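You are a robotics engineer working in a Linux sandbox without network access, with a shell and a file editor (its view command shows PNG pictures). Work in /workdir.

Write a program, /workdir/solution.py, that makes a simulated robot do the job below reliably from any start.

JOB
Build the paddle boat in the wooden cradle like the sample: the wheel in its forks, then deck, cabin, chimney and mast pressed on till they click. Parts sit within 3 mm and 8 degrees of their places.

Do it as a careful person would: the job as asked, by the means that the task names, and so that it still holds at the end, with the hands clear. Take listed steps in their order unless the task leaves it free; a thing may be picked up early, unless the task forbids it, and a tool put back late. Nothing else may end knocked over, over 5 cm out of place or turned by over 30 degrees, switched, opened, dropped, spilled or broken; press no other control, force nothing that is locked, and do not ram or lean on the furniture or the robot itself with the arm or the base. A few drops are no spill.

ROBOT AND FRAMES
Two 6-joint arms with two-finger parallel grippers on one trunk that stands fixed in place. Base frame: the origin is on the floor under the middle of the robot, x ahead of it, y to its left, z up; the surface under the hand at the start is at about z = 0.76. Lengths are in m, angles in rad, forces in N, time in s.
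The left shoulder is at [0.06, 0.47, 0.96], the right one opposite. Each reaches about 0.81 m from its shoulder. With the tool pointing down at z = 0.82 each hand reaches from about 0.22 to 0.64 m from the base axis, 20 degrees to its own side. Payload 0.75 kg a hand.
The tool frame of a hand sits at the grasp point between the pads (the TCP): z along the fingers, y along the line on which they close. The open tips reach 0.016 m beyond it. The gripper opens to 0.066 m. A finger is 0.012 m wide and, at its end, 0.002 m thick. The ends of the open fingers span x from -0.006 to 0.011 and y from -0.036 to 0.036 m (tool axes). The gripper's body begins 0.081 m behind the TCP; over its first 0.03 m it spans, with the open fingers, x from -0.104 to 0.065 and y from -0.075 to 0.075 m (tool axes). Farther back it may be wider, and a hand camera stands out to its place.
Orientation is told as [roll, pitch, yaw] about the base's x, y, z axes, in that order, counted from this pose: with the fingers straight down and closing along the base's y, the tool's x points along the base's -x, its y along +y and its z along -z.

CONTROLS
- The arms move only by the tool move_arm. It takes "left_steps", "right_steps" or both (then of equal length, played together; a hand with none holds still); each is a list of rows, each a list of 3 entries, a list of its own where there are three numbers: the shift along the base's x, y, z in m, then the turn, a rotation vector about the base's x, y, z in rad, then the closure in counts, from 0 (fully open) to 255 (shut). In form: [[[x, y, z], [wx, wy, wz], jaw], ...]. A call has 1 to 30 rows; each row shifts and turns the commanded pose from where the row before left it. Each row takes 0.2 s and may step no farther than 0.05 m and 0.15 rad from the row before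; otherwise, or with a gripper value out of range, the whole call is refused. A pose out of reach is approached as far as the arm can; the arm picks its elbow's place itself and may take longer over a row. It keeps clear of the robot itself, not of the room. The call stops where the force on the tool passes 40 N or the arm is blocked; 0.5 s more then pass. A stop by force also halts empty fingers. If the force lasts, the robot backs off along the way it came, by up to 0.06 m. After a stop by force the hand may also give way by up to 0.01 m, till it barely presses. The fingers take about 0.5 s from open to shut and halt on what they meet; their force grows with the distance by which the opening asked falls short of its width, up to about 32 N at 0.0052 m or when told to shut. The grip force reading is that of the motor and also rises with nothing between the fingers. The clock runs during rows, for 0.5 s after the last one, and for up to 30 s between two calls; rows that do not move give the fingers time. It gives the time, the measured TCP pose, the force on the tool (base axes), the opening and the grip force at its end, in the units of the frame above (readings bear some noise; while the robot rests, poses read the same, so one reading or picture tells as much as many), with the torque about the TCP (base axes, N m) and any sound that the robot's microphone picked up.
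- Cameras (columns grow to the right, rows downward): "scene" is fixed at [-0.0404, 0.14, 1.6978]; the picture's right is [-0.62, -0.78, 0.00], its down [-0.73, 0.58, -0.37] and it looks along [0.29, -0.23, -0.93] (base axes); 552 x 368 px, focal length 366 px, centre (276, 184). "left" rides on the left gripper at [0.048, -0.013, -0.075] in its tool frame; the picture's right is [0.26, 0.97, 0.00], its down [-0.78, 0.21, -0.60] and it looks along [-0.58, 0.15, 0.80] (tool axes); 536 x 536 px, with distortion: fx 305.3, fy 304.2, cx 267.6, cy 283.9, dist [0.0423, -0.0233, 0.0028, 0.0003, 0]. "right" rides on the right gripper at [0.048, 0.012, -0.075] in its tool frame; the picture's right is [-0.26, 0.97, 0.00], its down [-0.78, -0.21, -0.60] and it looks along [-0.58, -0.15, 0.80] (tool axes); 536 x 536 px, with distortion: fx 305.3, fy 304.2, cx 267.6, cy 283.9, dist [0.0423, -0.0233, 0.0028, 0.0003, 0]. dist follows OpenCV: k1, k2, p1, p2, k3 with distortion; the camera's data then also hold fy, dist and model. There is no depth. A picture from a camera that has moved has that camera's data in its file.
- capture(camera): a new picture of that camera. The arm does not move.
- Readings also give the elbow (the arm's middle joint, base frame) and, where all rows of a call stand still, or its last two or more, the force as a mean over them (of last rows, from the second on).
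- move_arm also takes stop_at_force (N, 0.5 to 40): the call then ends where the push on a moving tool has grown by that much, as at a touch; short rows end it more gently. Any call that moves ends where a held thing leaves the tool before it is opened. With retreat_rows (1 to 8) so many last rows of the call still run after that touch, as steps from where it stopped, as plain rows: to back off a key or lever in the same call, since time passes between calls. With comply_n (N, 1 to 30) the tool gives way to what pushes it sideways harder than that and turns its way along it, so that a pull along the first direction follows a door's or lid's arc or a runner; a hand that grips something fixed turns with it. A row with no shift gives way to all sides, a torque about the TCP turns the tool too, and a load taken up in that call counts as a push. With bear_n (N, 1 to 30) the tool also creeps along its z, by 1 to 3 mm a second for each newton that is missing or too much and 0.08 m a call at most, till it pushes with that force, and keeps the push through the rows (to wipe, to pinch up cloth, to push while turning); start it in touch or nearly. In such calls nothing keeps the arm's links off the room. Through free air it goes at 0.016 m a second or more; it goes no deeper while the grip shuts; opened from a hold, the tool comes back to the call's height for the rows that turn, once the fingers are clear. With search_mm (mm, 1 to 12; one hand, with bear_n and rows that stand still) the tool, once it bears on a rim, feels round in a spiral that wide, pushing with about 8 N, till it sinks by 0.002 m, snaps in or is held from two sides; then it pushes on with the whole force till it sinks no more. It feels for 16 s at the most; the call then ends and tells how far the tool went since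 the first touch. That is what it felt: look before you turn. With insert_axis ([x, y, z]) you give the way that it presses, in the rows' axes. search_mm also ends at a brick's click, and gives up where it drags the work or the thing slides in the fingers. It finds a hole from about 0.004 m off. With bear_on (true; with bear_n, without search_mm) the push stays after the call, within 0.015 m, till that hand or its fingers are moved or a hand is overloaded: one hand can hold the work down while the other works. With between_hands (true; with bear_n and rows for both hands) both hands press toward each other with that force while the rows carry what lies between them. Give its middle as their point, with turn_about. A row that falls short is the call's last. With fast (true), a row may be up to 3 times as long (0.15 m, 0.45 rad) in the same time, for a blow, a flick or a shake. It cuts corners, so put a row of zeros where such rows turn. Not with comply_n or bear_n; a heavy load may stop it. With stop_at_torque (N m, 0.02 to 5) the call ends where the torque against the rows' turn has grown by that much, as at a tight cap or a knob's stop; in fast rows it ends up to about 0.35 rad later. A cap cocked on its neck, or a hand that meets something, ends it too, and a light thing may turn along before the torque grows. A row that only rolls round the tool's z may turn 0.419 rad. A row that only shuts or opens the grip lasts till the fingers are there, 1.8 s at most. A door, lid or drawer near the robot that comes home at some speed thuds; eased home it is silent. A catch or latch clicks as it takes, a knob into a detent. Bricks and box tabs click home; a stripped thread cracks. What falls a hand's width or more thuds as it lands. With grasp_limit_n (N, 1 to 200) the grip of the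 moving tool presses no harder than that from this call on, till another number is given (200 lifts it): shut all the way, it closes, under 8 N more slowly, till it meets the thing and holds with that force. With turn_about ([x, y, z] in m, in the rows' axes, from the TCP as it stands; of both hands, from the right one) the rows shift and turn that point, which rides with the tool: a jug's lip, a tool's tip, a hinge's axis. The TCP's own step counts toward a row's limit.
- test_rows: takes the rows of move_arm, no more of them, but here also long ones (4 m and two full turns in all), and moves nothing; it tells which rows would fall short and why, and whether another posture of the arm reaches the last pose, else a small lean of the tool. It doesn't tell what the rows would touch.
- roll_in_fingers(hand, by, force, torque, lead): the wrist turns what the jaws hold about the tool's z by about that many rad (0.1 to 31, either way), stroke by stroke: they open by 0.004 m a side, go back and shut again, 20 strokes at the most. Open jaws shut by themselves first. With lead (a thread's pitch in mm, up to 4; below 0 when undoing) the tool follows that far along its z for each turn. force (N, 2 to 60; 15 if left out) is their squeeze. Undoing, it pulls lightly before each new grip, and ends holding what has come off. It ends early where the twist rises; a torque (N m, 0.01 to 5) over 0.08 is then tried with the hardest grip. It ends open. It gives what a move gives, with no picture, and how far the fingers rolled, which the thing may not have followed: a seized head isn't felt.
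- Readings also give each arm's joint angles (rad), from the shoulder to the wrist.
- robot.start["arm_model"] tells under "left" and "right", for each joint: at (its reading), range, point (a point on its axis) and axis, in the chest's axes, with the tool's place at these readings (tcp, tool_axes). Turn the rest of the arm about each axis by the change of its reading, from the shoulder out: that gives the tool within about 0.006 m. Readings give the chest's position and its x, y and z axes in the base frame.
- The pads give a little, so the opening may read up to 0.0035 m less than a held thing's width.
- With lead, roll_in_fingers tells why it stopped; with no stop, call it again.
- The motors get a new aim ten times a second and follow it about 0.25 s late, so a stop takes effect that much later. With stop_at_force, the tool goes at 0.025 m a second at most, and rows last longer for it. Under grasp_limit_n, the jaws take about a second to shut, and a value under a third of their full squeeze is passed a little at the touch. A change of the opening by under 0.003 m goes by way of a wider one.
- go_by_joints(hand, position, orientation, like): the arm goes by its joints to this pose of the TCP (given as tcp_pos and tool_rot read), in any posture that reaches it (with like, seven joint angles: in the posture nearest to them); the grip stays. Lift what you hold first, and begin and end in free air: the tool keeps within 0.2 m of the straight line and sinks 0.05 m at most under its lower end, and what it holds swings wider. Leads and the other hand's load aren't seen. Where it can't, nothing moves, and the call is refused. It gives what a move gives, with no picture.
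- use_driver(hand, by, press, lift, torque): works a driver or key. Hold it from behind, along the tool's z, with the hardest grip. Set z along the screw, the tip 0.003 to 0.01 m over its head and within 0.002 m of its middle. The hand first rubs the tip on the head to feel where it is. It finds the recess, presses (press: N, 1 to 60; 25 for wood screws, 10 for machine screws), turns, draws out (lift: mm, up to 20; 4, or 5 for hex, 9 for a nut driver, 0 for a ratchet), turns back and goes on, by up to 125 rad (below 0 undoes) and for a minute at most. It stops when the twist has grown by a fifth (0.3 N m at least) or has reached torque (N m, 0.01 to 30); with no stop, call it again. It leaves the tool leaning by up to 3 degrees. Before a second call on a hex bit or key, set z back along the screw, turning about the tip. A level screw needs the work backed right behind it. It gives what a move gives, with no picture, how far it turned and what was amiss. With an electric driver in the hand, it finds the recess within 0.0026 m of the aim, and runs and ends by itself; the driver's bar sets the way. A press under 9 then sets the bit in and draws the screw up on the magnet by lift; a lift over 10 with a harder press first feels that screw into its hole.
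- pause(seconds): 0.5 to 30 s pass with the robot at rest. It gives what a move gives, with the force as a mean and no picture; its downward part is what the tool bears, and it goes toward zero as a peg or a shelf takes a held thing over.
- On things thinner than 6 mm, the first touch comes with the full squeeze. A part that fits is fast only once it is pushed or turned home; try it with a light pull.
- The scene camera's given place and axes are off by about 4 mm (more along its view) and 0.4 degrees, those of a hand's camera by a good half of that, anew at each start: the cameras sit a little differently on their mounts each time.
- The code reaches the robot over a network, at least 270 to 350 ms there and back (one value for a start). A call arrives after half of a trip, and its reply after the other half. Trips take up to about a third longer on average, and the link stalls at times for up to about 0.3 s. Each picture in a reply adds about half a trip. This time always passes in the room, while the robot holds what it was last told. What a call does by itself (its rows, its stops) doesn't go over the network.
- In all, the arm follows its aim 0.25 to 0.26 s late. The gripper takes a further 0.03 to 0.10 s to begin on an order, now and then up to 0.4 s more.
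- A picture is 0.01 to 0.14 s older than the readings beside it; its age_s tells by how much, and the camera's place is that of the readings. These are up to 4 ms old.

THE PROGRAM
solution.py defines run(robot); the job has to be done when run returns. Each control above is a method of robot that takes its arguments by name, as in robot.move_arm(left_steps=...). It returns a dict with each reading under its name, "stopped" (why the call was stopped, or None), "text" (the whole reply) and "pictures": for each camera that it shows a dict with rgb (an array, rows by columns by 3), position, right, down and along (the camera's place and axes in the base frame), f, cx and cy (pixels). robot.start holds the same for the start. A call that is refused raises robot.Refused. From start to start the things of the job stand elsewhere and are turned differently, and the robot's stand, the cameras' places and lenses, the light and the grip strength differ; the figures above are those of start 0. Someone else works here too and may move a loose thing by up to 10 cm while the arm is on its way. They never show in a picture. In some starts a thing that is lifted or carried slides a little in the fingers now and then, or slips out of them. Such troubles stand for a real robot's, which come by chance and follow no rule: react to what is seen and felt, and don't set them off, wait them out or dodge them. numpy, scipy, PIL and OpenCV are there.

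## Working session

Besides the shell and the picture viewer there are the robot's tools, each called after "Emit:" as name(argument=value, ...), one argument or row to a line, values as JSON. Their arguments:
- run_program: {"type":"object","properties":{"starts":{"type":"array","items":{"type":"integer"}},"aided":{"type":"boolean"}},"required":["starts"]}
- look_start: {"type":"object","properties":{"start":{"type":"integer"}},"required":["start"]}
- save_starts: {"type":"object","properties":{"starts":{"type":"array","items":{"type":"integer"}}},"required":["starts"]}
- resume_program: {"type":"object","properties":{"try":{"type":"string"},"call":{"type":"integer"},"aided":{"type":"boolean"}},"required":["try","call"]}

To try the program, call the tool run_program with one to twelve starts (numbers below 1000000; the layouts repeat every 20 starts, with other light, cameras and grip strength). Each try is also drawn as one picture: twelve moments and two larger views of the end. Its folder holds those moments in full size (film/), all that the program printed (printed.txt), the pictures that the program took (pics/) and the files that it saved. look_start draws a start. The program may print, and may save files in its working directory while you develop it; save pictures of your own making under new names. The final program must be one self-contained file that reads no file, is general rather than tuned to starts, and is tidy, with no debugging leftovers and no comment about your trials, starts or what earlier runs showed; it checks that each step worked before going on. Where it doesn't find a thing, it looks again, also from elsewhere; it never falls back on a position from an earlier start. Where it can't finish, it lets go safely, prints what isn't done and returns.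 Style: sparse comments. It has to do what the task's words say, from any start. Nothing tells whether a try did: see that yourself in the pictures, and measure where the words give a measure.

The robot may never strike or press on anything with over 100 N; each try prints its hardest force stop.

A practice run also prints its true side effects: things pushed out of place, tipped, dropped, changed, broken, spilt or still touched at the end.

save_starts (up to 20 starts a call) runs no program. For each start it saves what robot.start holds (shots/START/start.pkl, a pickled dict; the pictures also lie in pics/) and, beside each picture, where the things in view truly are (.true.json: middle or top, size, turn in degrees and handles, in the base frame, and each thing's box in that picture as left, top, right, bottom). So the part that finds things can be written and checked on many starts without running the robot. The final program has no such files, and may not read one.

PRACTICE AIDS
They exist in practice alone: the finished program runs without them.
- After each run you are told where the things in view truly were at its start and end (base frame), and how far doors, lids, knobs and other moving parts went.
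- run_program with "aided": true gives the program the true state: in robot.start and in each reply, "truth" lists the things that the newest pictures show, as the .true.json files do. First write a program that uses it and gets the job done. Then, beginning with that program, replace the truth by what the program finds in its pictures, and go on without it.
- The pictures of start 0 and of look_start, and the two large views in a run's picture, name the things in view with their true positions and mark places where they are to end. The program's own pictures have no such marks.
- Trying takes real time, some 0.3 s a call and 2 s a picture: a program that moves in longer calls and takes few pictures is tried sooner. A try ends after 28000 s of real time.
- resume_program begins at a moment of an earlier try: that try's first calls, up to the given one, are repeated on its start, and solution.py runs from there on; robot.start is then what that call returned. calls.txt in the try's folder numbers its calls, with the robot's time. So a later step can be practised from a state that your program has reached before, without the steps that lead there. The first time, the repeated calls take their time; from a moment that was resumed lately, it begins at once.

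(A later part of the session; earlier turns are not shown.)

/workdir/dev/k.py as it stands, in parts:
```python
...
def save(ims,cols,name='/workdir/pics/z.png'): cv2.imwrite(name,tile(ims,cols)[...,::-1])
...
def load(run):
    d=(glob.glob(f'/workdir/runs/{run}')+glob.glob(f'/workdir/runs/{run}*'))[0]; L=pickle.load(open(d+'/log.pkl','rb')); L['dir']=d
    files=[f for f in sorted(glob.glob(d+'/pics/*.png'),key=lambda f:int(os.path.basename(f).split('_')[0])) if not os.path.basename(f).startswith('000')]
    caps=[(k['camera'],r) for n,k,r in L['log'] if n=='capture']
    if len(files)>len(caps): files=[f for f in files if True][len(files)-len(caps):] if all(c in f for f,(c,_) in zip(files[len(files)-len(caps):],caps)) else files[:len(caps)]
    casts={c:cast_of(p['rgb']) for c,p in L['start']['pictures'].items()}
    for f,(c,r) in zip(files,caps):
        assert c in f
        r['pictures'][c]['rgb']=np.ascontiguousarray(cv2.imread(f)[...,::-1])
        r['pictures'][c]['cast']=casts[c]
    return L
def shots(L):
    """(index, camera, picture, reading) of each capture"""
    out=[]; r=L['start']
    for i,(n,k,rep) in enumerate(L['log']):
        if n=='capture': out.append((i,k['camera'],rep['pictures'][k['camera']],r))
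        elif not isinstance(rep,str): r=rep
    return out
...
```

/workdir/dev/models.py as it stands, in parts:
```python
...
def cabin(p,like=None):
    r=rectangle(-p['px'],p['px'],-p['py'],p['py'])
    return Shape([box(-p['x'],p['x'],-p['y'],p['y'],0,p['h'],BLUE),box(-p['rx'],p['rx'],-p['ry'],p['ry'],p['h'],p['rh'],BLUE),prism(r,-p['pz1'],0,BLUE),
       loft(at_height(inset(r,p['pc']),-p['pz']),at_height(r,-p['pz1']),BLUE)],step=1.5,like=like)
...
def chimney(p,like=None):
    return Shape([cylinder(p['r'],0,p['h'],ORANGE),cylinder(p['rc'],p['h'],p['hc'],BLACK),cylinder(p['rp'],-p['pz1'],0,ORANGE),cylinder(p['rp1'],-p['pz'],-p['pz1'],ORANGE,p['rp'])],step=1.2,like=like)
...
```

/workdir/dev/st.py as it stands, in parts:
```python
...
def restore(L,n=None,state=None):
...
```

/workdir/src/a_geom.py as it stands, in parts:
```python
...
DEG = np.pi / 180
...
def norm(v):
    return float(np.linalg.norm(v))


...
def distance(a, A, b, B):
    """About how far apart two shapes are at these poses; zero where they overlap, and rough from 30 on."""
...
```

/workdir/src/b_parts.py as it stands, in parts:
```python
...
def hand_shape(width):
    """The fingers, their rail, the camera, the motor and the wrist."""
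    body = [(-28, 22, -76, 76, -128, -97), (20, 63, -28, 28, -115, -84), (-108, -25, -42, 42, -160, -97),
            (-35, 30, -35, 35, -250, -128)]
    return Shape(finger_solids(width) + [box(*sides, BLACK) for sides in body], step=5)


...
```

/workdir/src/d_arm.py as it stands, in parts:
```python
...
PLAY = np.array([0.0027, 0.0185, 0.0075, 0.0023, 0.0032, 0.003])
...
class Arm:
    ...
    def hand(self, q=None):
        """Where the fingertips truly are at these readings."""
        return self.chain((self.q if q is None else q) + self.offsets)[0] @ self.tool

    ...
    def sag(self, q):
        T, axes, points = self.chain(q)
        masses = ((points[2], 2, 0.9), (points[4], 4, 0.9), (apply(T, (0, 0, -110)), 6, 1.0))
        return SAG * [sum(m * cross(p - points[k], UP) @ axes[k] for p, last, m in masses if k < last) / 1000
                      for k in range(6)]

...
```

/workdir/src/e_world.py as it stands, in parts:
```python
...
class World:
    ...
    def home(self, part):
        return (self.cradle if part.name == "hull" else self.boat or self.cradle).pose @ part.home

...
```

View /workdir/pics/z.png

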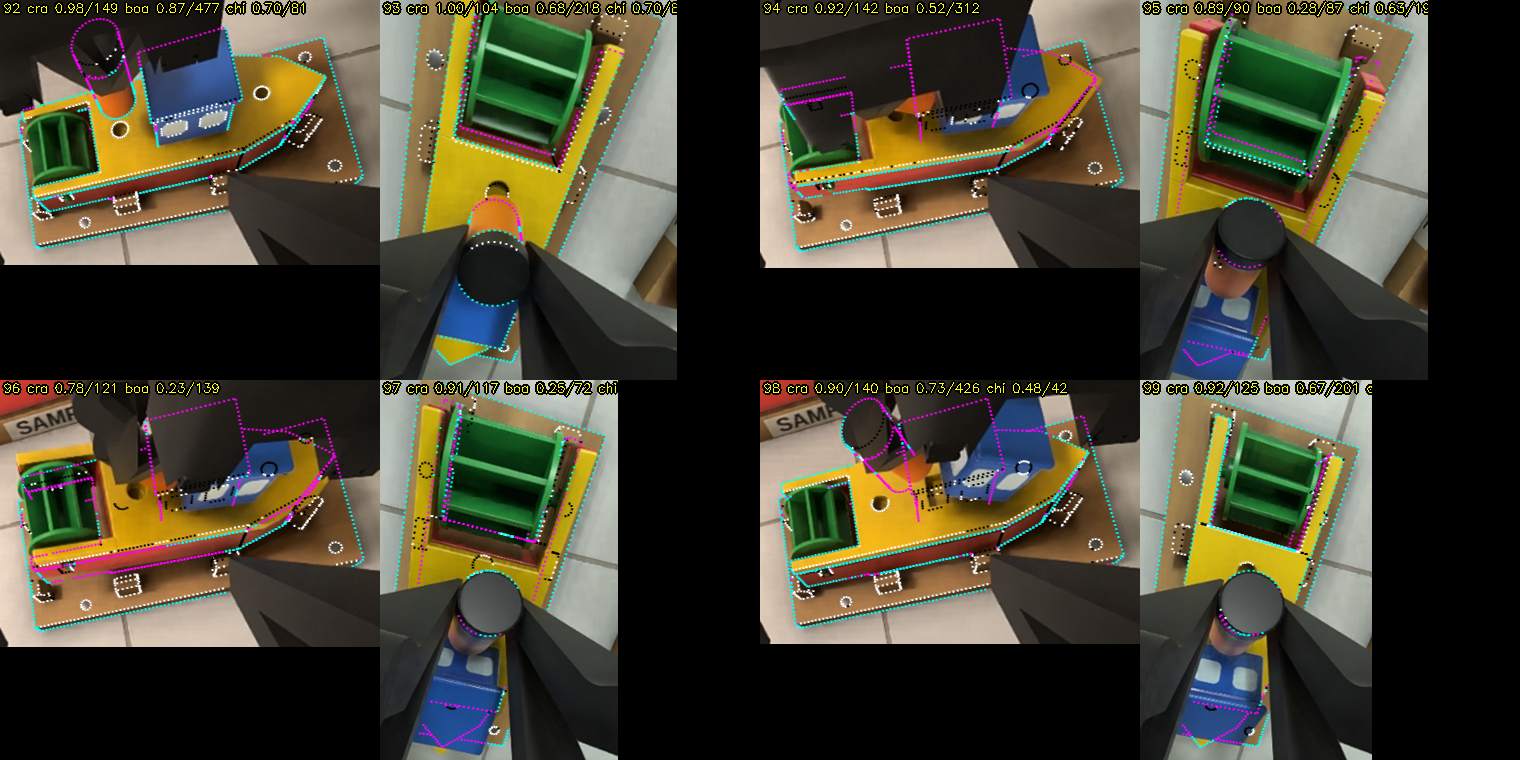

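```bash
cd /workdir/dev; cat > t1.py <<'E'
from st import *
L=load('072_start8210')
job=restore(L,93); a=job.arms[0]; W=job.world
print('home',W.home(W.chimney)[:3,3])
for i in range(290,332):
    n,k,r=L['log'][i]
    if n=='capture': print(i,n,k); continue
    job.link.reading=r
    H=a.hand(); T=H@a.grip
    side=[x for x in k if 'steps' in x][0]
    rows=np.array([x[0]+x[1] for x in k[side]])
    print(i,side[:5],len(rows),'sum',rows.sum(0)[:3]*1000,rows.sum(0)[3:]/DEG,'| hand',H[:3,3],np.round(H[:3,2],2),'part',T[:3,3],np.round(a.q,3).tolist(),r['left_force'],round(a.width,1),r.get('heard'))
E
python t1.py; cat /workdir/src/e_world.py | sed -n '/def measure_grip/,/^    def [a-z_]*(self/p' 
```

```text
home [377.93  88.12 804.77]
290 left_ 6 sum [ -3.18   5.1  -18.67] [2.09 1.18 0.08] | hand [315.18  50.11 787.66] [ 0.  0. -1.] part [314.92  50.89 766.73] [0.997, 0.679, 1.423, 0.024, 1.08, 0.724] [-3.2, 6.1, 2.9] 40.0 None
291 left_ 5 sum [0. 0. 0.] [0. 0. 0.] | hand [314.87  49.9  787.46] [ 0. -0. -1.] part [314.6   50.68 766.52] [0.998, 0.68, 1.424, 0.024, 1.08, 0.727] [-0.8, 0.8, 5.2] 17.0 None
292 left_ 4 sum [ 3.1  -5.39 55.15] [-2.14 -1.42 -0.19] | hand [315.02  49.79 820.13] [ 0. -0. -1.] part [314.74  50.55 799.2 ] [0.997, 0.626, 1.4, 0.025, 1.156, 0.72] [0.7, -0.8, -7.0] 17.0 None
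293 capture {'camera': 'left'}
294 left_ 19 sum [55.91 38.89  9.68] [ -2.41   2.67 -74.34] | hand [378.56  84.44 852.23] [-0.01 -0.01 -1.  ] part [378.97  84.7  831.28] [0.855, 0.607, 1.318, 0.043, 1.259, -0.725] [-1.3, 2.1, 2.3] 17.0 None
295 right 30 sum [-48.99 437.89 -45.41] [-52.52 -22.19 143.12] | hand [378.54  84.98 850.3 ] [-0.01 -0.01 -1.  ] part [378.9   85.28 829.36] [0.854, 0.61, 1.32, 0.043, 1.258, -0.725] [-2.0, 2.1, 3.0] 17.0 None
296 right 4 sum [ 28.84  53.49 -59.66] [ 0.24 -0.12  0.04] | hand [378.64  84.98 850.1 ] [-0.01 -0.01 -1.  ] part [379.    85.28 829.16] [0.854, 0.611, 1.32, 0.043, 1.257, -0.725] [-2.9, 1.2, 1.9] 17.0 None
297 capture {'camera': 'right'}
298 capture {'camera': 'left'}
299 left_ 6 sum [ -4.96   3.33 -17.01] [4.32 0.31 0.1 ] | hand [383.91  92.03 846.3 ] [ 0.    0.05 -1.  ] part [384.67  93.54 825.42] [0.859, 0.633, 1.295, -0.011, 1.292, -0.694] [1.0, 5.6, 13.1] 17.1 None
300 left_ 6 sum [ 2.18 -8.07 13.82] [-3.52 -0.3   0.26] | hand [384.08  91.12 845.44] [-0.01  0.03 -1.  ] part [384.53  92.28 824.53] [0.85, 0.634, 1.295, 0.012, 1.287, -0.705] [3.4, 5.1, 10.6] 17.1 pop
301 left_ 6 sum [ -6.05  -0.27 -18.08] [ 2.45  0.57 -0.41] | hand [385.29  93.67 839.91] [-0.    0.05 -1.  ] part [385.88  95.3  819.04] [0.854, 0.647, 1.292, -0.008, 1.29, -0.691] [-1.5, 17.0, 12.3] 17.1 None
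302 left_ 6 sum [-4.56 -5.53 -0.41] [-0.55  0.32 -0.78] | hand [381.1   86.76 836.81] [-0.01  0.04 -1.  ] part [381.53  88.21 815.92] [0.864, 0.659, 1.281, 0.004, 1.288, -0.694] [2.4, 10.7, 10.6] 17.0 None
303 left_ 6 sum [ 1.52 -1.66 10.45] [-1.09  0.03  0.35] | hand [377.9   85.9  835.99] [-0.02  0.04 -1.  ] part [378.08  87.27 815.09] [0.865, 0.659, 1.284, 0.016, 1.289, -0.697] [5.9, 5.0, 5.4] 17.0 pop
304 capture {'camera': 'right'}
305 capture {'camera': 'left'}
306 left_ 4 sum [-0.71 -3.11  1.41] [12.37  0.51 -0.66] | hand [374.01  83.32 842.88] [-0.03  0.24 -0.97] part [373.99  88.8  822.66] [0.919, 0.79, 1.04, -0.089, 1.571, -0.631] [-10.2, 22.2, 4.3] 17.1 snap
307 left_ 6 sum [6.7  0.12 6.84] [-0.83 -1.91 -0.72] | hand [377.49  82.07 843.19] [-0.01  0.24 -0.97] part [377.96  87.58 822.98] [0.924, 0.792, 1.036, -0.108, 1.562, -0.639] [-1.2, 9.3, 4.0] 17.1 pop
308 left_ 6 sum [ 0.7  -0.64  0.43] [ 0.22 -0.56  0.  ] | hand [378.72  81.53 843.58] [-0.    0.24 -0.97] part [379.39  87.07 823.39] [0.926, 0.793, 1.034, -0.116, 1.56, -0.638] [-4.6, 12.6, 2.9] 17.1 None
309 left_ 6 sum [-0.67  0.82  0.74] [ 0.49  0.1  -0.53] | hand [378.99  80.16 845.42] [ 0.01  0.24 -0.97] part [379.77  85.66 825.22] [0.928, 0.791, 1.029, -0.119, 1.561, -0.642] [-4.7, 12.2, 1.7] 17.1 snap
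310 left_ 6 sum [ -1.07   4.18 -15.25] [-0.29  1.44  1.68] | hand [378.92  83.2  839.98] [-0.01  0.23 -0.97] part [379.42  88.5  819.72] [0.918, 0.786, 1.056, -0.105, 1.537, -0.628] [0.7, 5.2, 9.3] 17.1 None
311 left_ 6 sum [ 1.21 -2.03 11.61] [-0.53 -0.86 -1.01] | hand [379.02  82.98 838.87] [-0.01  0.23 -0.97] part [379.51  88.27 818.6 ] [0.918, 0.788, 1.056, -0.104, 1.535, -0.633] [1.0, 6.1, 0.4] 17.1 pop
312 left_ 6 sum [-0.09  0.79 -0.84] [ 0.25  0.13 -0.09] | hand [377.69  82.64 839.45] [-0.01  0.23 -0.97] part [378.14  87.97 819.2 ] [0.92, 0.788, 1.054, -0.103, 1.541, -0.638] [0.6, 4.3, 1.1] 17.1 None
313 left_ 6 sum [ 0.33 -0.05  0.6 ] [ 0.23 -0.33 -0.07] | hand [377.45  82.16 839.8 ] [-0.01  0.24 -0.97] part [378.    87.57 819.57] [0.923, 0.789, 1.052, -0.108, 1.543, -0.637] [-4.2, 9.0, 0.8] 17.1 None
314 left_ 6 sum [ 0.29 -0.05  0.39] [ 0.31 -0.26 -0.65] | hand [378.78  80.16 843.19] [ 0.    0.23 -0.97] part [379.55  85.51 822.95] [0.926, 0.788, 1.042, -0.115, 1.547, -0.641] [-5.2, 9.6, 1.0] 17.1 None
315 left_ 6 sum [ 0.52 -0.45  3.22] [ 0.25 -0.37 -0.24] | hand [377.52  79.74 843.53] [ 0.01  0.24 -0.97] part [378.35  85.23 823.33] [0.931, 0.79, 1.038, -0.12, 1.553, -0.643] [-4.2, 8.6, -1.1] 17.1 None
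316 capture {'camera': 'right'}
317 capture {'camera': 'left'}
318 left_ 6 sum [ -1.41   5.08 -10.55] [0.27 1.15 1.91] | hand [373.83  79.88 840.21] [-0.    0.23 -0.97] part [374.47  85.19 819.96] [0.932, 0.782, 1.063, -0.108, 1.533, -0.628] [1.4, -2.3, 4.6] 17.1 None
319 left_ 4 sum [ 2.54  0.46 10.74] [ 0.5  -1.46 -1.88] | hand [376.17  83.43 843.51] [ 0.01  0.25 -0.97] part [377.09  89.19 823.39] [0.934, 0.783, 1.055, -0.131, 1.553, -0.643] [-8.7, 11.2, -0.9] 17.1 None
320 left_ 6 sum [ 1.79 -2.21  1.55] [-0.3  -0.74  0.18] | hand [377.49  81.95 844.7 ] [ 0.02  0.25 -0.97] part [378.61  87.7  824.59] [0.936, 0.784, 1.048, -0.138, 1.553, -0.644] [-7.3, 9.6, -1.0] 17.1 None
321 left_ 6 sum [ -0.82   3.83 -10.03] [-0.32  1.93  2.22] | hand [377.02  81.33 843.56] [ 0.    0.23 -0.97] part [377.73  86.6  823.3 ] [0.926, 0.777, 1.06, -0.11, 1.537, -0.625] [1.3, -2.4, 3.3] 17.1 None
322 left_ 6 sum [ 1.44 -0.65 11.68] [-0.05 -1.03 -1.27] | hand [377.68  83.17 845.09] [ 0.    0.24 -0.97] part [378.38  88.63 824.88] [0.925, 0.779, 1.054, -0.115, 1.549, -0.634] [-3.3, 4.2, -0.7] 17.1 None
323 left_ 6 sum [ 1.12 -0.03  1.05] [ 0.03 -0.23  0.51] | hand [379.07  82.39 846.44] [ 0.01  0.24 -0.97] part [379.91  87.8  826.23] [0.925, 0.778, 1.05, -0.119, 1.548, -0.636] [-2.0, 2.4, -1.5] 17.1 None
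324 left_ 6 sum [-0.    0.02  1.55] [ 0.1  -0.05  0.18] | hand [379.49  83.36 847.17] [ 0.01  0.24 -0.97] part [380.35  88.87 826.99] [0.925, 0.778, 1.049, -0.123, 1.553, -0.629] [-5.1, 7.6, -1.3] 17.1 None
325 left_ 6 sum [-1.11 -0.55  0.37] [-0.17  0.43 -0.26] | hand [378.7   83.08 846.93] [ 0.    0.24 -0.97] part [379.48  88.57 826.73] [0.925, 0.779, 1.048, -0.119, 1.554, -0.625] [-0.9, 1.0, -2.1] 17.1 None
326 left_ 6 sum [ 0.17  0.49 -0.03] [ 0.16  0.02 -0.16] | hand [378.83  83.21 848.14] [ 0.    0.24 -0.97] part [379.6   88.75 827.95] [0.925, 0.779, 1.044, -0.12, 1.56, -0.632] [-0.4, -0.4, 0.0] 17.1 None
327 capture {'camera': 'right'}
328 capture {'camera': 'left'}
329 left_ 6 sum [ -0.93 -11.22  32.72] [ 0.29  0.38 -0.38] | hand [378.91  71.97 887.05] [ 0.    0.24 -0.97] part [379.68  77.44 866.84] [0.936, 0.786, 0.898, -0.117, 1.696, -0.646] [-11.0, 15.4, -2.2] 17.1 None
330 right 5 sum [-30.91  -0.49  44.97] [ 1.47 -0.02 -0.04] | hand [379.    71.77 887.15] [ 0.    0.24 -0.97] part [379.78  77.24 866.94] [0.936, 0.787, 0.896, -0.117, 1.698, -0.646] [-9.8, 13.8, -0.7] 17.1 None
331 right 30 sum [  67.01 -471.12   75.99] [  51.96   23.12 -129.45] | hand [378.9   71.47 886.85] [ 0.    0.24 -0.97] part [379.68  76.94 866.64] [0.937, 0.788, 0.895, -0.117, 1.697, -0.646] [-5.6, 7.9, 0.2] 17.1 None
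    def measure_grip(self, arm, views):
        """Finds how the part sits in the fingers; the first view is the hand's own. Tells whether it is there."""
        part, hand = arm.held, arm.hand(views[0].q)
        down = np.r_[sliding_way(hand), 0, 0, 0]
        spread = np.linalg.inv(firmness((0.8, 0.6, 0.8) if len(views) == 1 else 2.5, (2, 3, 2)))
        firm = np.linalg.inv(spread + 2.5 ** 2 * np.outer(down, down))
        if len(views) == 1 and part in (self.chimney, self.mast):
            firm += depth_kept(views[0], hand)
        fit = self.seek_held(views, part, hand, hand @ arm.taken, firm, self.in_front(part))
        if fit.share < 0.55 or fit.count < 14:
            return False
        arm.grip = inv(hand) @ fit.pose
        if len(views) > 1 or not self.alike(part, arm.grip, arm.taken, 2.5, 6):
            dbg("  slid" if len(views) == 1 else "  watched", mmdeg(gap(arm.grip, arm.taken)), fit.share)
            arm.taken = arm.grip
        return True

    # -------- room

    def room(self, shape, T, but=()):
```

```bash
cd /workdir/dev; cat > t2.py <<'E'
from st import *
L=load('072_start8210')
S=shots(L)
save([S[n][2]['rgb'] for n in (92,94,96,93,95,97)],3)
E
python t2.py
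```

```text
(no output)
```

View /workdir/pics/z.png

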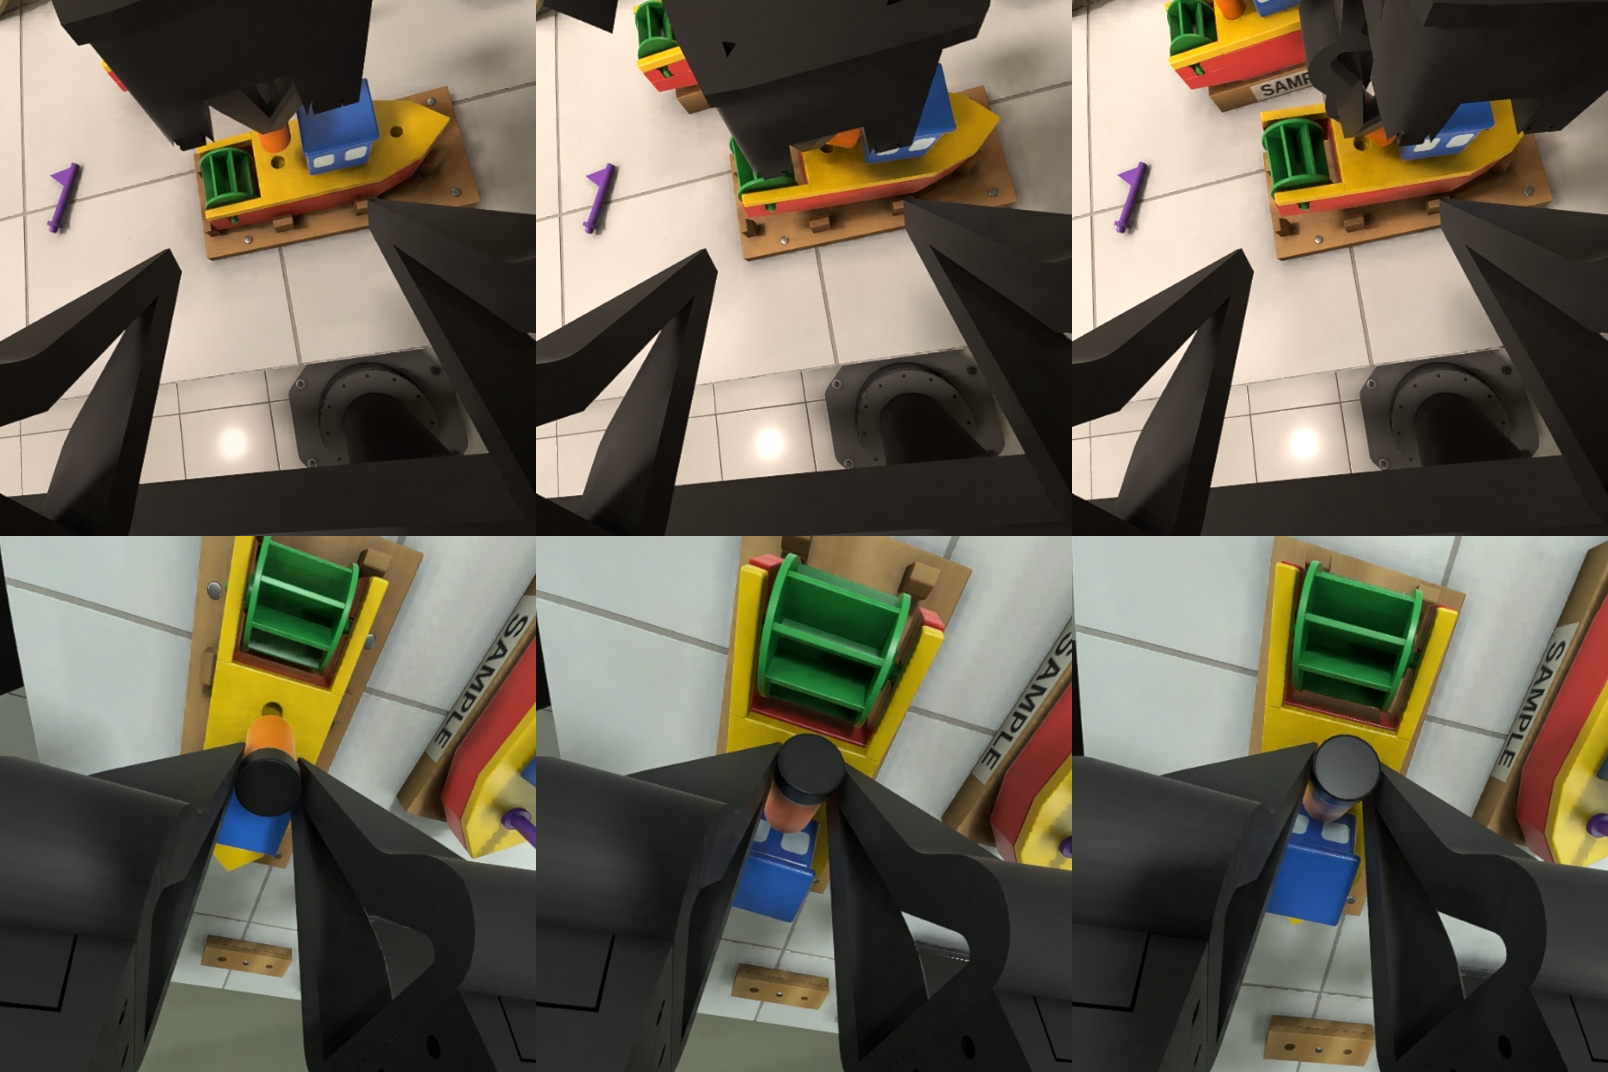

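```bash
cd /workdir/dev; cat > t1.py <<'E'
from st import *
L=load('072_start8210')
job=restore(L,93); a,b=job.arms; W=job.world
np.set_printoptions(precision=1,suppress=True,linewidth=220)
for i in range(293,312):
    n,k,r=L['log'][i]
    if n=='capture': print(i,n,k); continue
    job.link.reading=r
    print(i,'L',r['left_force'],r['left_ft_torque'],r['left_gripper_force'],'R',r['right_force'],r['right_ft_torque'],b.hand()[:3,3],np.round(b.q,3).tolist(),'gap',round(distance(hand_shape(17),a.hand(),hand_shape(66),b.hand()),1), 'cabin',round(distance(W.chimney.shape,a.hand()@a.grip,W.cabin.shape,W.home(W.cabin)),1),round(distance(hand_shape(17),a.hand(),W.cabin.shape,W.home(W.cabin)),1), 'Rboat', round(distance(hand_shape(66),b.hand(),W.boat.shape,W.boat.pose),1))
for i in (299,300): print(np.array([x[0]+x[1] for x in L['log'][i][1]['left_steps']])*1000)
E
python t1.py; grep -n "def hand_shape" -B32 -A16 /workdir/src/b_parts.py;  sed -n '/def viewpoint/,/^    def views_of/p' /workdir/src/e_world.py
```

```text
293 capture {'camera': 'left'}
294 L [-1.3, 2.1, 2.3] [0.24, 0.16, 0.0] 33.0 R [1.1, 0.5, -0.3] [0.04, 0.01, -0.02] [ 297.6 -402.2  990.5] [0.281, -0.343, 2.099, 0.02, 1.372, -0.242] gap 199.8 cabin 4.0 17.5 Rboat 327.7
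295 L [-2.0, 2.1, 3.0] [0.18, 0.06, -0.04] 33.0 R [-1.9, -14.3, -0.5] [-0.22, 0.06, -0.25] [268.4  34.7 952.3] [1.466, 0.591, 1.225, -0.793, 1.309, -1.494] gap 25.9 cabin 4.6 15.6 Rboat 82.1
296 L [-2.9, 1.2, 1.9] [0.14, 0.06, 0.0] 33.0 R [-2.7, -20.0, -0.5] [0.22, -0.05, 0.18] [297.7  90.5 892.2] [1.426, 0.896, 0.872, -0.79, 1.311, -1.558] gap 21.8 cabin 4.6 15.4 Rboat 30.0
297 capture {'camera': 'right'}
298 capture {'camera': 'left'}
299 L [1.0, 5.6, 13.1] [-0.32, -0.17, 0.01] 32.8 R [-2.2, -14.0, 1.0] [0.13, -0.04, 0.14] [298.   90.8 892.4] [1.426, 0.897, 0.87, -0.791, 1.311, -1.557] gap 21.7 cabin 12.0 14.2 Rboat 30.0
300 L [3.4, 5.1, 10.6] [0.45, 0.21, -0.06] 33.0 R [-1.3, -10.2, 0.1] [0.12, -0.05, 0.12] [298.1  90.9 892.3] [1.425, 0.898, 0.868, -0.788, 1.311, -1.559] gap 23.1 cabin 11.1 13.3 Rboat 30.0
301 L [-1.5, 17.0, 12.3] [-0.29, -0.09, -0.02] 32.6 R [-1.6, -9.5, -0.3] [0.13, -0.05, 0.09] [298.1  90.9 892.1] [1.425, 0.898, 0.868, -0.789, 1.311, -1.559] gap 21.5 cabin 13.3 13.9 Rboat 30.0
302 L [2.4, 10.7, 10.6] [-0.17, -0.11, 0.1] 32.5 R [-0.7, -8.7, 1.6] [0.15, -0.08, 0.08] [298.1  90.9 891.9] [1.425, 0.898, 0.869, -0.789, 1.311, -1.559] gap 17.5 cabin 6.5 8.3 Rboat 30.0
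303 L [5.9, 5.0, 5.4] [-0.03, -0.29, -0.03] 32.9 R [-1.4, -7.2, 0.7] [0.09, -0.06, 0.09] [298.1  90.8 891.8] [1.425, 0.898, 0.87, -0.789, 1.31, -1.558] gap 16.8 cabin 5.6 7.3 Rboat 30.0
304 capture {'camera': 'right'}
305 capture {'camera': 'left'}
306 L [-10.2, 22.2, 4.3] [-0.16, -0.04, 0.0] 33.2 R [-0.7, -6.4, 1.4] [0.07, -0.02, 0.05] [298.1  90.8 891.4] [1.425, 0.899, 0.868, -0.789, 1.311, -1.558] gap 16.6 cabin 3.9 6.7 Rboat 30.0
307 L [-1.2, 9.3, 4.0] [0.31, 0.28, 0.06] 32.6 R [-0.6, -6.2, 0.4] [0.1, -0.06, 0.06] [298.3  90.9 891.2] [1.424, 0.9, 0.867, -0.789, 1.311, -1.559] gap 15.7 cabin 3.6 7.2 Rboat 30.0
308 L [-4.6, 12.6, 2.9] [0.12, 0.17, -0.01] 33.3 R [-1.2, -5.7, 0.2] [0.05, -0.06, 0.05] [298.3  90.8 891. ] [1.424, 0.9, 0.869, -0.789, 1.31, -1.558] gap 16.2 cabin 3.1 7.7 Rboat 30.0
309 L [-4.7, 12.2, 1.7] [-0.11, -0.17, 0.01] 32.9 R [-1.7, -5.6, 1.3] [0.03, -0.03, 0.05] [298.4  90.8 890.8] [1.425, 0.902, 0.865, -0.79, 1.313, -1.558] gap 16.9 cabin 2.6 9.6 Rboat 30.0
310 L [0.7, 5.2, 9.3] [0.35, 0.1, 0.01] 32.9 R [-1.0, -5.2, 1.0] [0.07, -0.08, 0.02] [298.3  90.8 890.6] [1.425, 0.902, 0.866, -0.79, 1.313, -1.557] gap 16.5 cabin 3.8 6.1 Rboat 30.0
311 L [1.0, 6.1, 0.4] [-0.22, -0.08, 0.03] 33.2 R [-0.8, -4.7, 0.8] [0.07, -0.01, 0.01] [298.3  90.7 890.4] [1.425, 0.901, 0.868, -0.79, 1.312, -1.558] gap 15.7 cabin 3.6 5.0 Rboat 30.0
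[[  9.1 -11.2  21.2 -44.7 -41.5   0.5]
 [  0.    0.    0.    0.    0.    0. ]
 [ -8.5   8.1 -23.8  65.4  32.8   0.5]
 [ -3.2   3.7  -8.5  31.9   8.4   0.5]
 [ -2.3   2.7  -5.9  22.8   5.7   0.3]
 [  0.    0.    0.    0.    0.    0. ]]
[[  5.6  -0.1  13.9 -21.4 -22.3   9.3]
 [  0.    0.    0.    0.    0.    0. ]
 [ -1.3  -3.7  -0.1 -18.4   6.8  -5.2]
 [ -1.2  -2.5   0.  -12.6   6.    0.2]
 [ -0.9  -1.8   0.   -9.    4.3   0.2]
 [  0.    0.    0.    0.    0.    0. ]]
74-    def post(x, y, degrees, half):
75-        side = [(0, 0), (8.7, 0), (8.7, 14.1), (4.5, 14.1), (0, 9.6)]
76-        solid = loft([(u, -half, z) for u, z in side], [(u, half, z) for u, z in side], WOOD)
77-        return solid.moved(pose(rot_z(degrees * DEG), (x, y, 0)))
78-
79-    solids, marks = [box(-95.3, 99.1, -44.8, 44.8, -PLATE, 0, WOOD)], []
80-    for s in (1, -1):
81-        solids += [post(-31.6, s * 27.9, s * 90, 6.8), post(26.3, s * 27.9, s * 90, 6.8),
82-                   post(-80.5, s * 24, 180, 4.85), post(70.5, s * 9.6, s * 47, 5.8)]
83-        marks += [(ring_edges(3.2, 0.3, x, s * y, 12), WOOD) for x, y in ((-60.3, 37), (86.8, 35))]
84-    return Shape(solids, marks, step=2.5)
85-
86-
87-def rack_shape():
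88-    holes = [(ring_edges(4.5, 0, -25.1), WOOD), (ring_edges(3.6, 0, 25.1), WOOD)]
89-    return Shape([box(-45.1, 45.1, -17.9, 17.9, -13.6, 0, WOOD)], holes, step=2.5)
90-
91-
92-def finger_solids(width):
93-    """The fingers in the hand's frame, whose origin lies between their tips."""
94-    solids = []
95-    for s in (1, -1):
96-        tip, near, far = s * width / 2, s * (width / 2 + 6), s * (width / 2 + 28.6)
97-        wedge = loft(at_height(rectangle(-26.8, 17.2, near, far), -61.3),
98-                     at_height(rectangle(-4.95, 5, tip, tip + s * 1.8), 0), BLACK)
99-        wedge.edges = wedge.edges[4:]
100-        knuckle = cylinder(8, 2.8, 23.5, BLACK).moved(pose(rot_x(-s * np.pi / 2), (23, near, -73)))
101-        solids += [wedge, blank(knuckle), blank(box(-28, 24, near + 2.5 * s, far, -97, -61.3, BLACK))]
102-    return solids
103-
104-
105-@functools.cache
106:def hand_shape(width):
107-    """The fingers, their rail, the camera, the motor and the wrist."""
108-    body = [(-28, 22, -76, 76, -128, -97), (20, 63, -28, 28, -115, -84), (-108, -25, -42, 42, -160, -97),
109-            (-35, 30, -35, 35, -250, -128)]
110-    return Shape(finger_solids(width) + [box(*sides, BLACK) for sides in body], step=5)
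111-
112-
113-class Grip:
114-    """A way to hold a part: the hand's pose in the part's frame and the opening to come with."""
115-
116-    def __init__(self, point, closing, coming, width, opening, fits, cost=0.0):
117-        y, z = unit(closing), unit(coming)
118-        self.pose = pose(np.c_[cross(y, z), y, z], point)
119-        self.width, self.opening, self.fits, self.cost = width, opening, fits, cost
120-        self.leeway = 3.5 + 0.05 * width
121-
122-
    def viewpoint(self, arm, point, reach, before=(), but=(), spread=False, leans=(-30, -15, 0, 15, 30)):
        """A pose from which the hand's camera sees the point well, unlike the poses before."""
        ray = arm.mount[:3, :3] @ unit([0, -0.46, 1])
        facing = np.arctan2(*(point - arm.shoulder)[1::-1])
        found = []
        for turn, lean, far in itertools.product(range(-150, 151, 30), leans, (1, 1.25)):
            R = attitude(facing + turn * DEG, lean * DEG)
            H = pose(R, point - R @ (arm.mount[:3, 3] + ray * reach * far))
            q = arm.solve(H)
            if q is None or apply(H, (0, 0, -216))[2] < TABLE + 165:
                continue
            cost = 0.5 * arm.strain(q) + 0.15 * norm(q - arm.q) + 2 * (far - 1) + 0.3 * (1 + (R @ ray)[2]) / 0.2
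            for B in before:
                cost += 3 * max(0, 1 - angle_between(R @ ray, B[:3, :3] @ ray) / (42 * DEG))
                cost += spread * 2 * max(0, 1 - norm(gap(H, B)[3:]) / (75 * DEG))
            found.append((cost, H))
        other = self.other(arm)
        screens = [(t.shape, inv(t.pose), -8) for t in self.placed(but) if t is self.sample or t.in_place]
        screens += [(hand_shape(round(other.width)), inv(other.hand()), 0), (TRUNK, np.eye(4), -8)]
        for _, H in sorted(found, key=lambda t: t[0]):
            eye = (H @ arm.mount)[:3, 3]
            blocked = any(shape.first_hit(apply(back, eye), apply(back, [point]), margin)[0][0] < 0.9
                          for shape, back, margin in screens)
            things, table = self.gaps(arm, H, 66)
            if not blocked and things > 22 and table > 45 and self.route(arm, arm.solve(H), 66) is not None:
                return H
        return None

    def views_of(self, arm, point, reach, count, but=(), spread=False, before=()):
```

```bash
cd /workdir/dev; cat log.py | head -80; ls /workdir/runs | wc -l; ls /workdir/runs/0[45]*_start* | head -20; grep -l "heard pop" /workdir/runs/*/dbg.txt | wc -l; ls /workdir/runs/*/dbg.txt | wc -l
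```

```text
# ---- dev logging
import pickle as _pickle, time as _time, traceback as _tb
np.set_printoptions(precision=2, suppress=True, linewidth=200)
LOG = []
import io as _io
_DBG = _io.StringIO()
NOTES = []
def note(kind, **k):
    NOTES.append(dict(kind=kind, at=len(LOG), **k))
def dbg(*a):
    a = [x for x in a if x is not None]
    if a: print(f'[{len(LOG)}/{sum(l[0] == "capture" for l in LOG)}]', *[round(float(x), 2) if isinstance(x, (float, np.floating)) else x for x in a], file=_DBG, flush=True)
def mmdeg(g): return np.round(g / [1, 1, 1, DEG, DEG, DEG], 1)
def dbg2(*a): pass
class Recorder:
    def __init__(self, robot):
        self._r, self.start, self.Refused = robot, robot.start, robot.Refused
    def __getattr__(self, name):
        def f(**k):
            try:
                r = getattr(self._r, name)(**k)
            except self.Refused as e:
                LOG.append((name, k, str(e))); raise
            LOG.append((name, k, {**r, 'pictures': {c: {a: b for a, b in p.items() if a != 'rgb'} for c, p in (r.get('pictures') or {}).items()}}))
            return r
        return f
_send = Arm.send
def _logged_send(self, aims, **o):
    q0, a0 = self.q, self.aim
    out = _send(self, aims, **o)
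    note('send', side=self.side, q0=q0, aim0=a0, aims=aims, q=self.q, held=self.held and self.held.name, options=o)
    return out
Arm.send = _logged_send
_run = run
def run(robot):
    t = _time.time()
    try:
        rec = Recorder(robot); _run(rec)
    except BaseException:
        _tb.print_exc(file=__import__('sys').stdout)
    finally:
        if type(robot).__name__ != 'Replay':
            _pickle.dump(dict(start=rec.start, first=robot.start, log=LOG, notes=NOTES), open('log.pkl', 'wb'))
        open('dbg.txt', 'w').write(_DBG.getvalue())
        print('calls', len(LOG), 'pictures', sum(l[0] == 'capture' for l in LOG), 'real', round(_time.time() - t), 'cpu', round(_time.process_time()))
_JOB = []
_ji = Job.__init__
def _job_init(self, robot):
    _ji(self, robot); _JOB.append(self)
Job.__init__ = _job_init
def _npic(): return sum(l[0] == 'capture' for l in LOG)
def _snapshot():
    W = _JOB[-1].world
    return dict(things={t.name: (t.pose, t.stay is not None, t.in_place) for t in W.things}, boat=W.boat and W.boat.pose,
                boat_parts=W.boat and W.boat.colours, table=W.table, uncluttered=W.uncluttered, feet=W.feet, snaps=W.link.snaps, pops=W.link.pops, pressed=_JOB[-1].pressed, skew=_JOB[-1].skew, adrift=W.adrift, clicked={t.name: t.clicked for t in W.things}, surveyed=_JOB[-1].surveyed,
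                stays=[(st.pose, st.anchor, st.firm, [(a.side, q, se, w) for a, q, se, w in st.sights], next(('boat' if t is W.boat else t.name for t in W.things + [W.boat] if t and t.stay is st), None)) for st in W.stays],
                arms={a.side: dict(offsets=a.offsets, tool=a.tool, mount=a.mount, grip=a.grip, taken=a.taken, held=a.held and a.held.name, aim=a.aim, jaw=a.jaw) for a in W.arms})
_pic = Link.picture
def _logged_picture(self, camera):
    note('state', n=_npic(), **_snapshot())
    p = _pic(self, camera); p['n'] = _npic() - 1
    return p
Link.picture = _logged_picture
_vi = View.__init__
def _view_init(self, p):
    _vi(self, p); self.n = p.get('n', -1)
View.__init__ = _view_init
_fi = Fit.__init__
def _name(shape):
    W = _JOB[-1].world
    return 'boat' if W.boat and W.boat.shape is shape else next((t.name for t in W.things if t.shape is shape), None)
def _fit_init(self, views, shape, T, firm, reaches=(8, 5, 3, 2), others=()):
    _fi(self, views, shape, T, firm, reaches, others)
    note('fit', caller=__import__('sys')._getframe(1).f_code.co_name, name=_name(shape), views=[(v.n, v.pose) for v in views], start=T, firm=firm,
         reaches=reaches, others=[(_name(s), S) for s, S in others], pose=self.pose, share=self.share, count=self.count, inner=self.inner,
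         boat_parts=_JOB[-1].world.boat and _JOB[-1].world.boat.colours)
Fit.__init__ = _fit_init
_tr = Trouble.__init__
226
/workdir/runs/040_start133:
calls.txt
dbg.txt
film.png
log.pkl
printed.txt
solution.py

/workdir/runs/041_start133:
calls.txt
dbg.txt
film.png
log.pkl
printed.txt
solution.py

/workdir/runs/042_start120:
calls.txt
dbg.txt
film.png
28
175
```

```bash
cd /workdir/runs; for f in $(grep -l "heard.*pop" */dbg.txt); do echo "== $f"; grep -B2 "heard.*pop" $f | head -3 | cut -c1-110; awk '/^\[[0-9\/]*\] (hull|wheel|deck|cabin|chimney|mast|boat) /{last=$0} /heard.*pop/{print "   in: " last; exit}' $f; done | head -150
```

```text
== 020_start7/dbg.txt
[244/81]   down [ 0.9 -2.5  2.1] [-0.5, 0.1, 2.5] 12
[245/81]   down [ 0.1 -1.7  1.8] [-4.8, 4.1, 5.8] 17
[246/81]   heard pop
   in: [208/71] mast right left True 6.1
== 022_start12/dbg.txt
[51/14] push 23 [366.2 -22.  849.8] [-3.2, 3.8, 15.3] [-0.24, -0.19, 0.09] 
[53/15] push 30 [368.1 -12.2 840.5] [4.2, -3.1, 15.1] [-0.07, -0.16, -0.01] hu[375,14,784]/0 de[375,14,798]/0 
[54/15]   heard pop
   in: [4/2] mast right left True 7.0
== 023_start12/dbg.txt
[160/53] X tilt 0 1 [11, 15, 7] [-0.48, -0.03, -0.04]
[163/54] X pushed (12, 17) [7, 10, 14] hu784/0 de798/0
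[164/54]   heard pop
   in: [95/36] deck right right True 1.4
== 024_start12/dbg.txt
[74/11] X after hu784/0 de798/0 ca816/0 ch820/0
[82/12] X gripped 53.1
[90/12]   heard pop
   in: 
== 030_start0/dbg.txt
[274/85]   down [ 0.2 -0.3  4. ] [-3.9, -5.7, 9.6] 4
[275/85]   down [ 0.2 -0.1  4.1] [6.2, 9.0, 8.6] 8
[276/85]   heard pop
   in: [229/74] mast left right True 5.7
== 030_start9/dbg.txt
[276/86]   grip changed [-3.3  1.2  0.9 -1.3 -3.9  0.7]
[276/86] !! the boat is not where it was
[279/86]   heard pop
   in: [225/74] mast right left True 7.7
== 031_start1/dbg.txt
[256/80]   heard snap
[256/80]   down [ 0.9  0.2 -0.2] [12.2, 15.1, 4.1] 8
[258/80]   heard pop
   in: [220/73] chimney right right True 5.6
== 031_start5/dbg.txt
[251/83]   down [-0.6 -0.6  1.6] [6.6, 10.8, 1.3] 8
[252/83]   down [-0.8 -0.9  1.3] [2.2, 5.3, 1.2] 12
[253/83]   heard snap, pop
   in: [231/78] cabin right right True 0.1
== 033_start2/dbg.txt
[140/51]   heard snap
[140/51]   down [-1.2 -0.6  0.7] [-12.4, -14.5, 3.2] 4
[142/51]   heard pop
   in: [96/36] deck right right True 4.8
== 034_start103/dbg.txt
[201/65]   heard snap
[201/65]   down [-0.7  0.1  1. ] [1.4, 2.2, -2.5] 8
[202/65]   heard pop
   in: [180/60] cabin right right True 0.8
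== 034_start11/dbg.txt
[425/110]   look 8.02
[429/111]   look 9.07
[435/111]   heard pop
   in: [391/103] chimney left left True 0.0
== 037_start103/dbg.txt
[227/65]   thumb 8 [ 0.  -0.9  0.6] 9.1
[228/65]   thumb 12 [-0.2 -1.2  0.2] 11.8
[229/65]   heard pop
   in: [168/49] mast left right True 6.4
== 038_start123/dbg.txt
[197/63]   heard snap
[197/63]   down [1.1 1.5 1.1] [4.9, 6.4, 4.8] 12
[198/63]   heard pop
   in: [166/56] deck right right True 1.5
== 040_start133/dbg.txt
[38/12] skew 5.7 by 20.0 pole
[44/13] gripped right [-1.2  0.9 46.4] 5.3 [0.09, -0.2, 0.01]
[45/13]   heard pop
   in: 
== 041_start133/dbg.txt
[64/22]   chimney sits [-0.   0.   0.2  0.1  0.  -0. ] 0.78 snaps 5 pops 0
[75/24]   at grip 2 [ 1.6  1.6 -0.2 -0.4 -0.1  0. ]
[76/24]   heard pop
   in: [34/13] chimney left left True 1.7
== 042_start121/dbg.txt
[251/78]   watched [ 0.   0.2  0.  -0.2  0.   0.2] 0.94
[251/78]   seen [  0.8   0.6   3.8  -0.6  -0.5 120.6]
[254/78]   heard pop
   in: [216/67] chimney right right True 8.7
== 042_start143/dbg.txt
[213/67]   heard snap
[213/67]   down [ 0.2 -0.2  1.7] [-5.8, -8.8, 1.0] 12
[214/67]   heard pop
   in: [194/61] deck right right True 1.7
== 043_start2137/dbg.txt
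[215/71]   heard snap
[215/71]   down [-0.  -1.3  1.3] [17.1, 20.4, 2.5] 12
[216/71]   heard pop
   in: [196/66] cabin right right True 5.5
== 043_start2141/dbg.txt
[169/59]   down [0.3 0.4 6.2] [-3.3, -3.0, 7.4] 4
[170/59]   down [-2.   0.2  2.3] [12.2, 16.5, 0.6] 8
[171/59]   heard snap, pop
   in: [151/54] cabin right right True 3.6
== 043_start2239/dbg.txt
[149/52]   heard snap
[149/52]   down [ 0.9 -1.1  0.9] [5.4, -3.7, 2.7] 8
[150/52]   heard pop
   in: [128/46] deck left left True 4.1
== 055_start6106/dbg.txt
[363/114]   slid [-0.8  0.3 -0.1  0.  -0.7 28.5] 0.93
[363/114]   turn 30.64
[364/114]   heard pop
   in: [273/91] mast left right True 5.9
== 058_start6200/dbg.txt
[281/94]   turn 15.29 0.73 45 [ 0.1  0.2  0.2  0.7 -0.1 15.3] [-2.0, -1.6, 4.2]
[283/95]   turn 15.05 0.71 45 [-0.   0.5  0.3  0.8 -0.2 15. ] [8.3, 10.1, -2.5]
[284/95]   heard pop
   in: [227/78] mast right left True 7.6
== 058_start6201/dbg.txt
[455/156]   at grip 0 [ 3.1 -0.  -0.   0.3  0.1  0. ]
[457/157]   turn 34.25 0.88 85 [ 0.1 -0.2  0.5 -0.1  0.2 34.2] [-9.1, 11.4, 1.5]
[458/157]   heard pop
   in: [394/139] mast right left True 7.7
== 058_start6202/dbg.txt
[325/108]   turn 5.79 0.87 61 [-0.2  0.3  0.1 -0.6 -0.1  5.8] [-11.2, 10.2, 0.8]
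[327/109]   turn 154.95 0.97 77 [ -0.1  -0.5   0.2  -1.2   1.6 154.9] [-11.6, 10.7, -0.9]
[328/109]   heard pop
   in: [221/75] mast right left True 9.0
== 058_start6203/dbg.txt
[308/97]   at grip 1 [ 0.5  1.4  0.5 -0.4  0.4  0. ]
[310/98]   turn -11.72 0.94 60 [ -0.   -0.3   0.2  -0.3  -0.  -11.7] [-6.3, -7.0, 1.3]
[311/98]   heard pop
   in: [252/82] mast right left True 9.1
== 058_start6204/dbg.txt
[362/118]   turn 11.71 0.94 103 [-0.1  0.2  0.7  0.   0.  11.7] [2.3, -2.0, -3.7]
[364/119]   turn 11.63 0.87 80 [ 0.2 -0.1  0.6 -0.1 -0.4 11.6] [7.0, -8.8, -3.8]
[365/119]   heard pop
   in: [242/83] mast left right True 8.5
== 058_start6205/dbg.txt
[293/98]   turn 14.19 0.73 47 [-0.   0.2  0.4  0.1 -0.2 14.2] [1.7, 2.5, -0.2]
[295/99]   turn 13.87 0.77 50 [-0.1  0.2  0.4  0.  -0.2 13.9] [10.0, 10.3, -1.4]
[296/99]   heard pop
   in: [225/78] mast right left True 7.5
== 058_start6206/dbg.txt
[352/117]   turn 21.19 0.94 101 [-0.3  0.2  1.5 -0.7  0.2 21.2] [11.8, 12.1, -1.0]
[354/118]   turn 5.99 0.93 103 [-0.3  0.1  1.4 -0.5  0.   6. ] [12.3, 12.8, -0.7]
[355/118]   heard pop
   in: [227/76] mast left right True 6.0
== 071_start8128/dbg.txt
[196/66]   down [-1.   0.1  2.3] [6.1, 11.6, 1.9] 12
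[197/66]   down [-1.4 -0.1  1.9] [4.0, 8.1, 3.1] 17
[198/66]   heard snap, pop
   in: [146/52] cabin right right True 0.6
== 071_start8141/dbg.txt
[183/62]   down [-1.1 -0.9  1.6] [-5.1, -5.2, 3.4] 4
[184/62]   down [-1.5 -1.7  0.7] [6.1, 8.3, 0.9] 8
[185/62]   heard snap, pop
   in: [159/56] cabin right right True 3.7
```

```bash
cd /workdir/dev; cat > runup.py <<'E'
"""least modelled gap between the held chimney/mast and the cabin during creeps, per run"""
from st import *
import sys
for d in sorted(sum([glob.glob('/workdir/runs/'+p) for p in sys.argv[1:]],[])):
    if not os.path.exists(d+'/log.pkl'): continue
    L=pickle.load(open(d+'/log.pkl','rb'))
    try:
        job=None; out={}; state=None
        for n in L['notes']:
            if n['kind']=='state': state=n
            if n['kind']=='send' and n['held'] in('chimney','mast') and len(n['aims'])==6 and state and state['things']['cabin'][2]:
                if job is None: job=restore(L,state=state)
                a=job.arms[n['side']=='right']; W=job.world
                for k_,v in state['arms'][a.side].items():
                    if k_!='held': setattr(a,k_,v)
                if a.grip is None: continue
                part=next(p for p in W.parts if p.name==n['held'])
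                if norm(((a.hand(n['q'])@a.grip)-W.home(part))[:3,3])>45: continue
                aim=n['aims'][0]; q=aim-a.sag(n['q0']); q=np.where(abs(q-n['q0'])>PLAY,q-PLAY*np.sign(q-n['q0']),n['q0'])
                g=min(distance(part.shape,a.hand(q+(n['q']-q)*s)@a.grip,W.cabin.shape,W.home(W.cabin)) for s in (0,.15,.3,.5,.75,1))
                out.setdefault((n['held'],n['side']),[]).append(round(g,1))
        print(os.path.basename(d),{f'{k[0][:3]} {k[1][0]}':min(v) for k,v in out.items()},flush=True)
    except Exception as e: print(d,'err',repr(e))
E
time python runup.py '07*' '05[5-9]*' '034_start11' 2>&1 | cut -c1-150
```

```text
034_start11 {'chi l': 0.2, 'chi r': 6.2, 'mas l': 11.1}
055_start6100 {'chi r': 9.2, 'mas r': 7.9}
055_start6101 {'chi l': 2.6, 'mas l': 5.4}
055_start6102 {'chi l': 1.9, 'mas l': 10.8}
055_start6103 {'chi r': 6.3, 'mas l': 11.2}
055_start6104 {'chi l': 2.9, 'mas l': 9.8}
055_start6105 {'chi r': 8.2, 'mas l': 11.2}
055_start6106 {'chi r': 8.6, 'mas r': 3.1}
055_start6107 {'chi l': 0.0, 'mas l': 12.6}
055_start6108 {'chi r': 8.6, 'mas l': 10.3}
055_start6109 {}
056_start6101 {'mas l': 10.4}
057_start6106 {}
058_start6200 {'chi r': 7.8, 'mas l': 9.6}
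058_start6201 {'chi r': 10.2, 'mas l': 9.8}
058_start6202 {'chi l': 1.7, 'mas l': 8.5}
058_start6203 {'chi l': 1.2, 'mas l': 13.3}
058_start6204 {'chi l': 5.0, 'mas r': 7.1}
058_start6205 {'mas l': 10.8}
058_start6206 {'chi r': 7.3, 'mas r': 6.2}
059_start6301 {'chi l': 3.8, 'mas r': 5.1}
059_start6309 {'chi l': 0.2, 'mas r': 7.4}
059_start6310 {'chi l': 4.5, 'mas r': 5.8}
059_start6311 {'chi l': 0.0, 'mas l': 10.9}
059_start6312 {'chi r': 6.7, 'mas r': 8.9}
059_start6313 {'chi l': 1.7}
059_start6314 {'chi l': 0.2, 'mas l': 15.1}
059_start6315 {'chi r': 6.5, 'mas r': 2.4}
059_start6317 {'chi l': 0.0, 'mas l': 11.9}
059_start6319 {'chi l': 3.0, 'mas l': 10.8}
071_start7008 {'chi r': 7.8, 'mas l': 13.4}
071_start7016 {'chi l': 0.0, 'mas l': 11.9}
071_start8042 {'chi l': 2.8, 'mas l': 11.6}
071_start8048 {'chi r': 9.4, 'mas l': 13.2}
071_start8067 {'chi l': 1.3, 'mas l': 10.1}
071_start8076 {'chi l': 0.0, 'mas l': 10.5}
071_start8128 {'chi r': 6.6, 'mas l': 10.3}
071_start8138 {'chi l': 0.4, 'mas r': 4.1}
071_start8141 {'chi l': 0.0, 'mas r': 10.0}
071_start8146 {'chi r': 5.5, 'mas r': 3.7}
071_start8171 {'chi l': 0.0, 'mas l': 12.2}
071_start8174 {'chi l': 0.0, 'mas l': 14.6}
072_start8200 {'chi r': 6.3, 'mas r': 5.0}
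072_start8203 {'chi l': 0.0, 'mas l': 9.8}
072_start8205 {'chi r': 7.6, 'mas l': 8.3}
072_start8206 {'chi r': 8.2, 'mas l': 9.0}
072_start8210 {'chi l': 0.0, 'chi r': 10.2, 'mas r': 5.9}
072_start8212 {'chi r': 9.7, 'mas l': 12.0}
072_start8215 {'chi l': 2.2, 'mas l': 11.1}
072_start8217 {'chi l': 2.2, 'mas l': 12.2}
real	0m30.914s
user	0m27.480s
sys	0m3.506s
```

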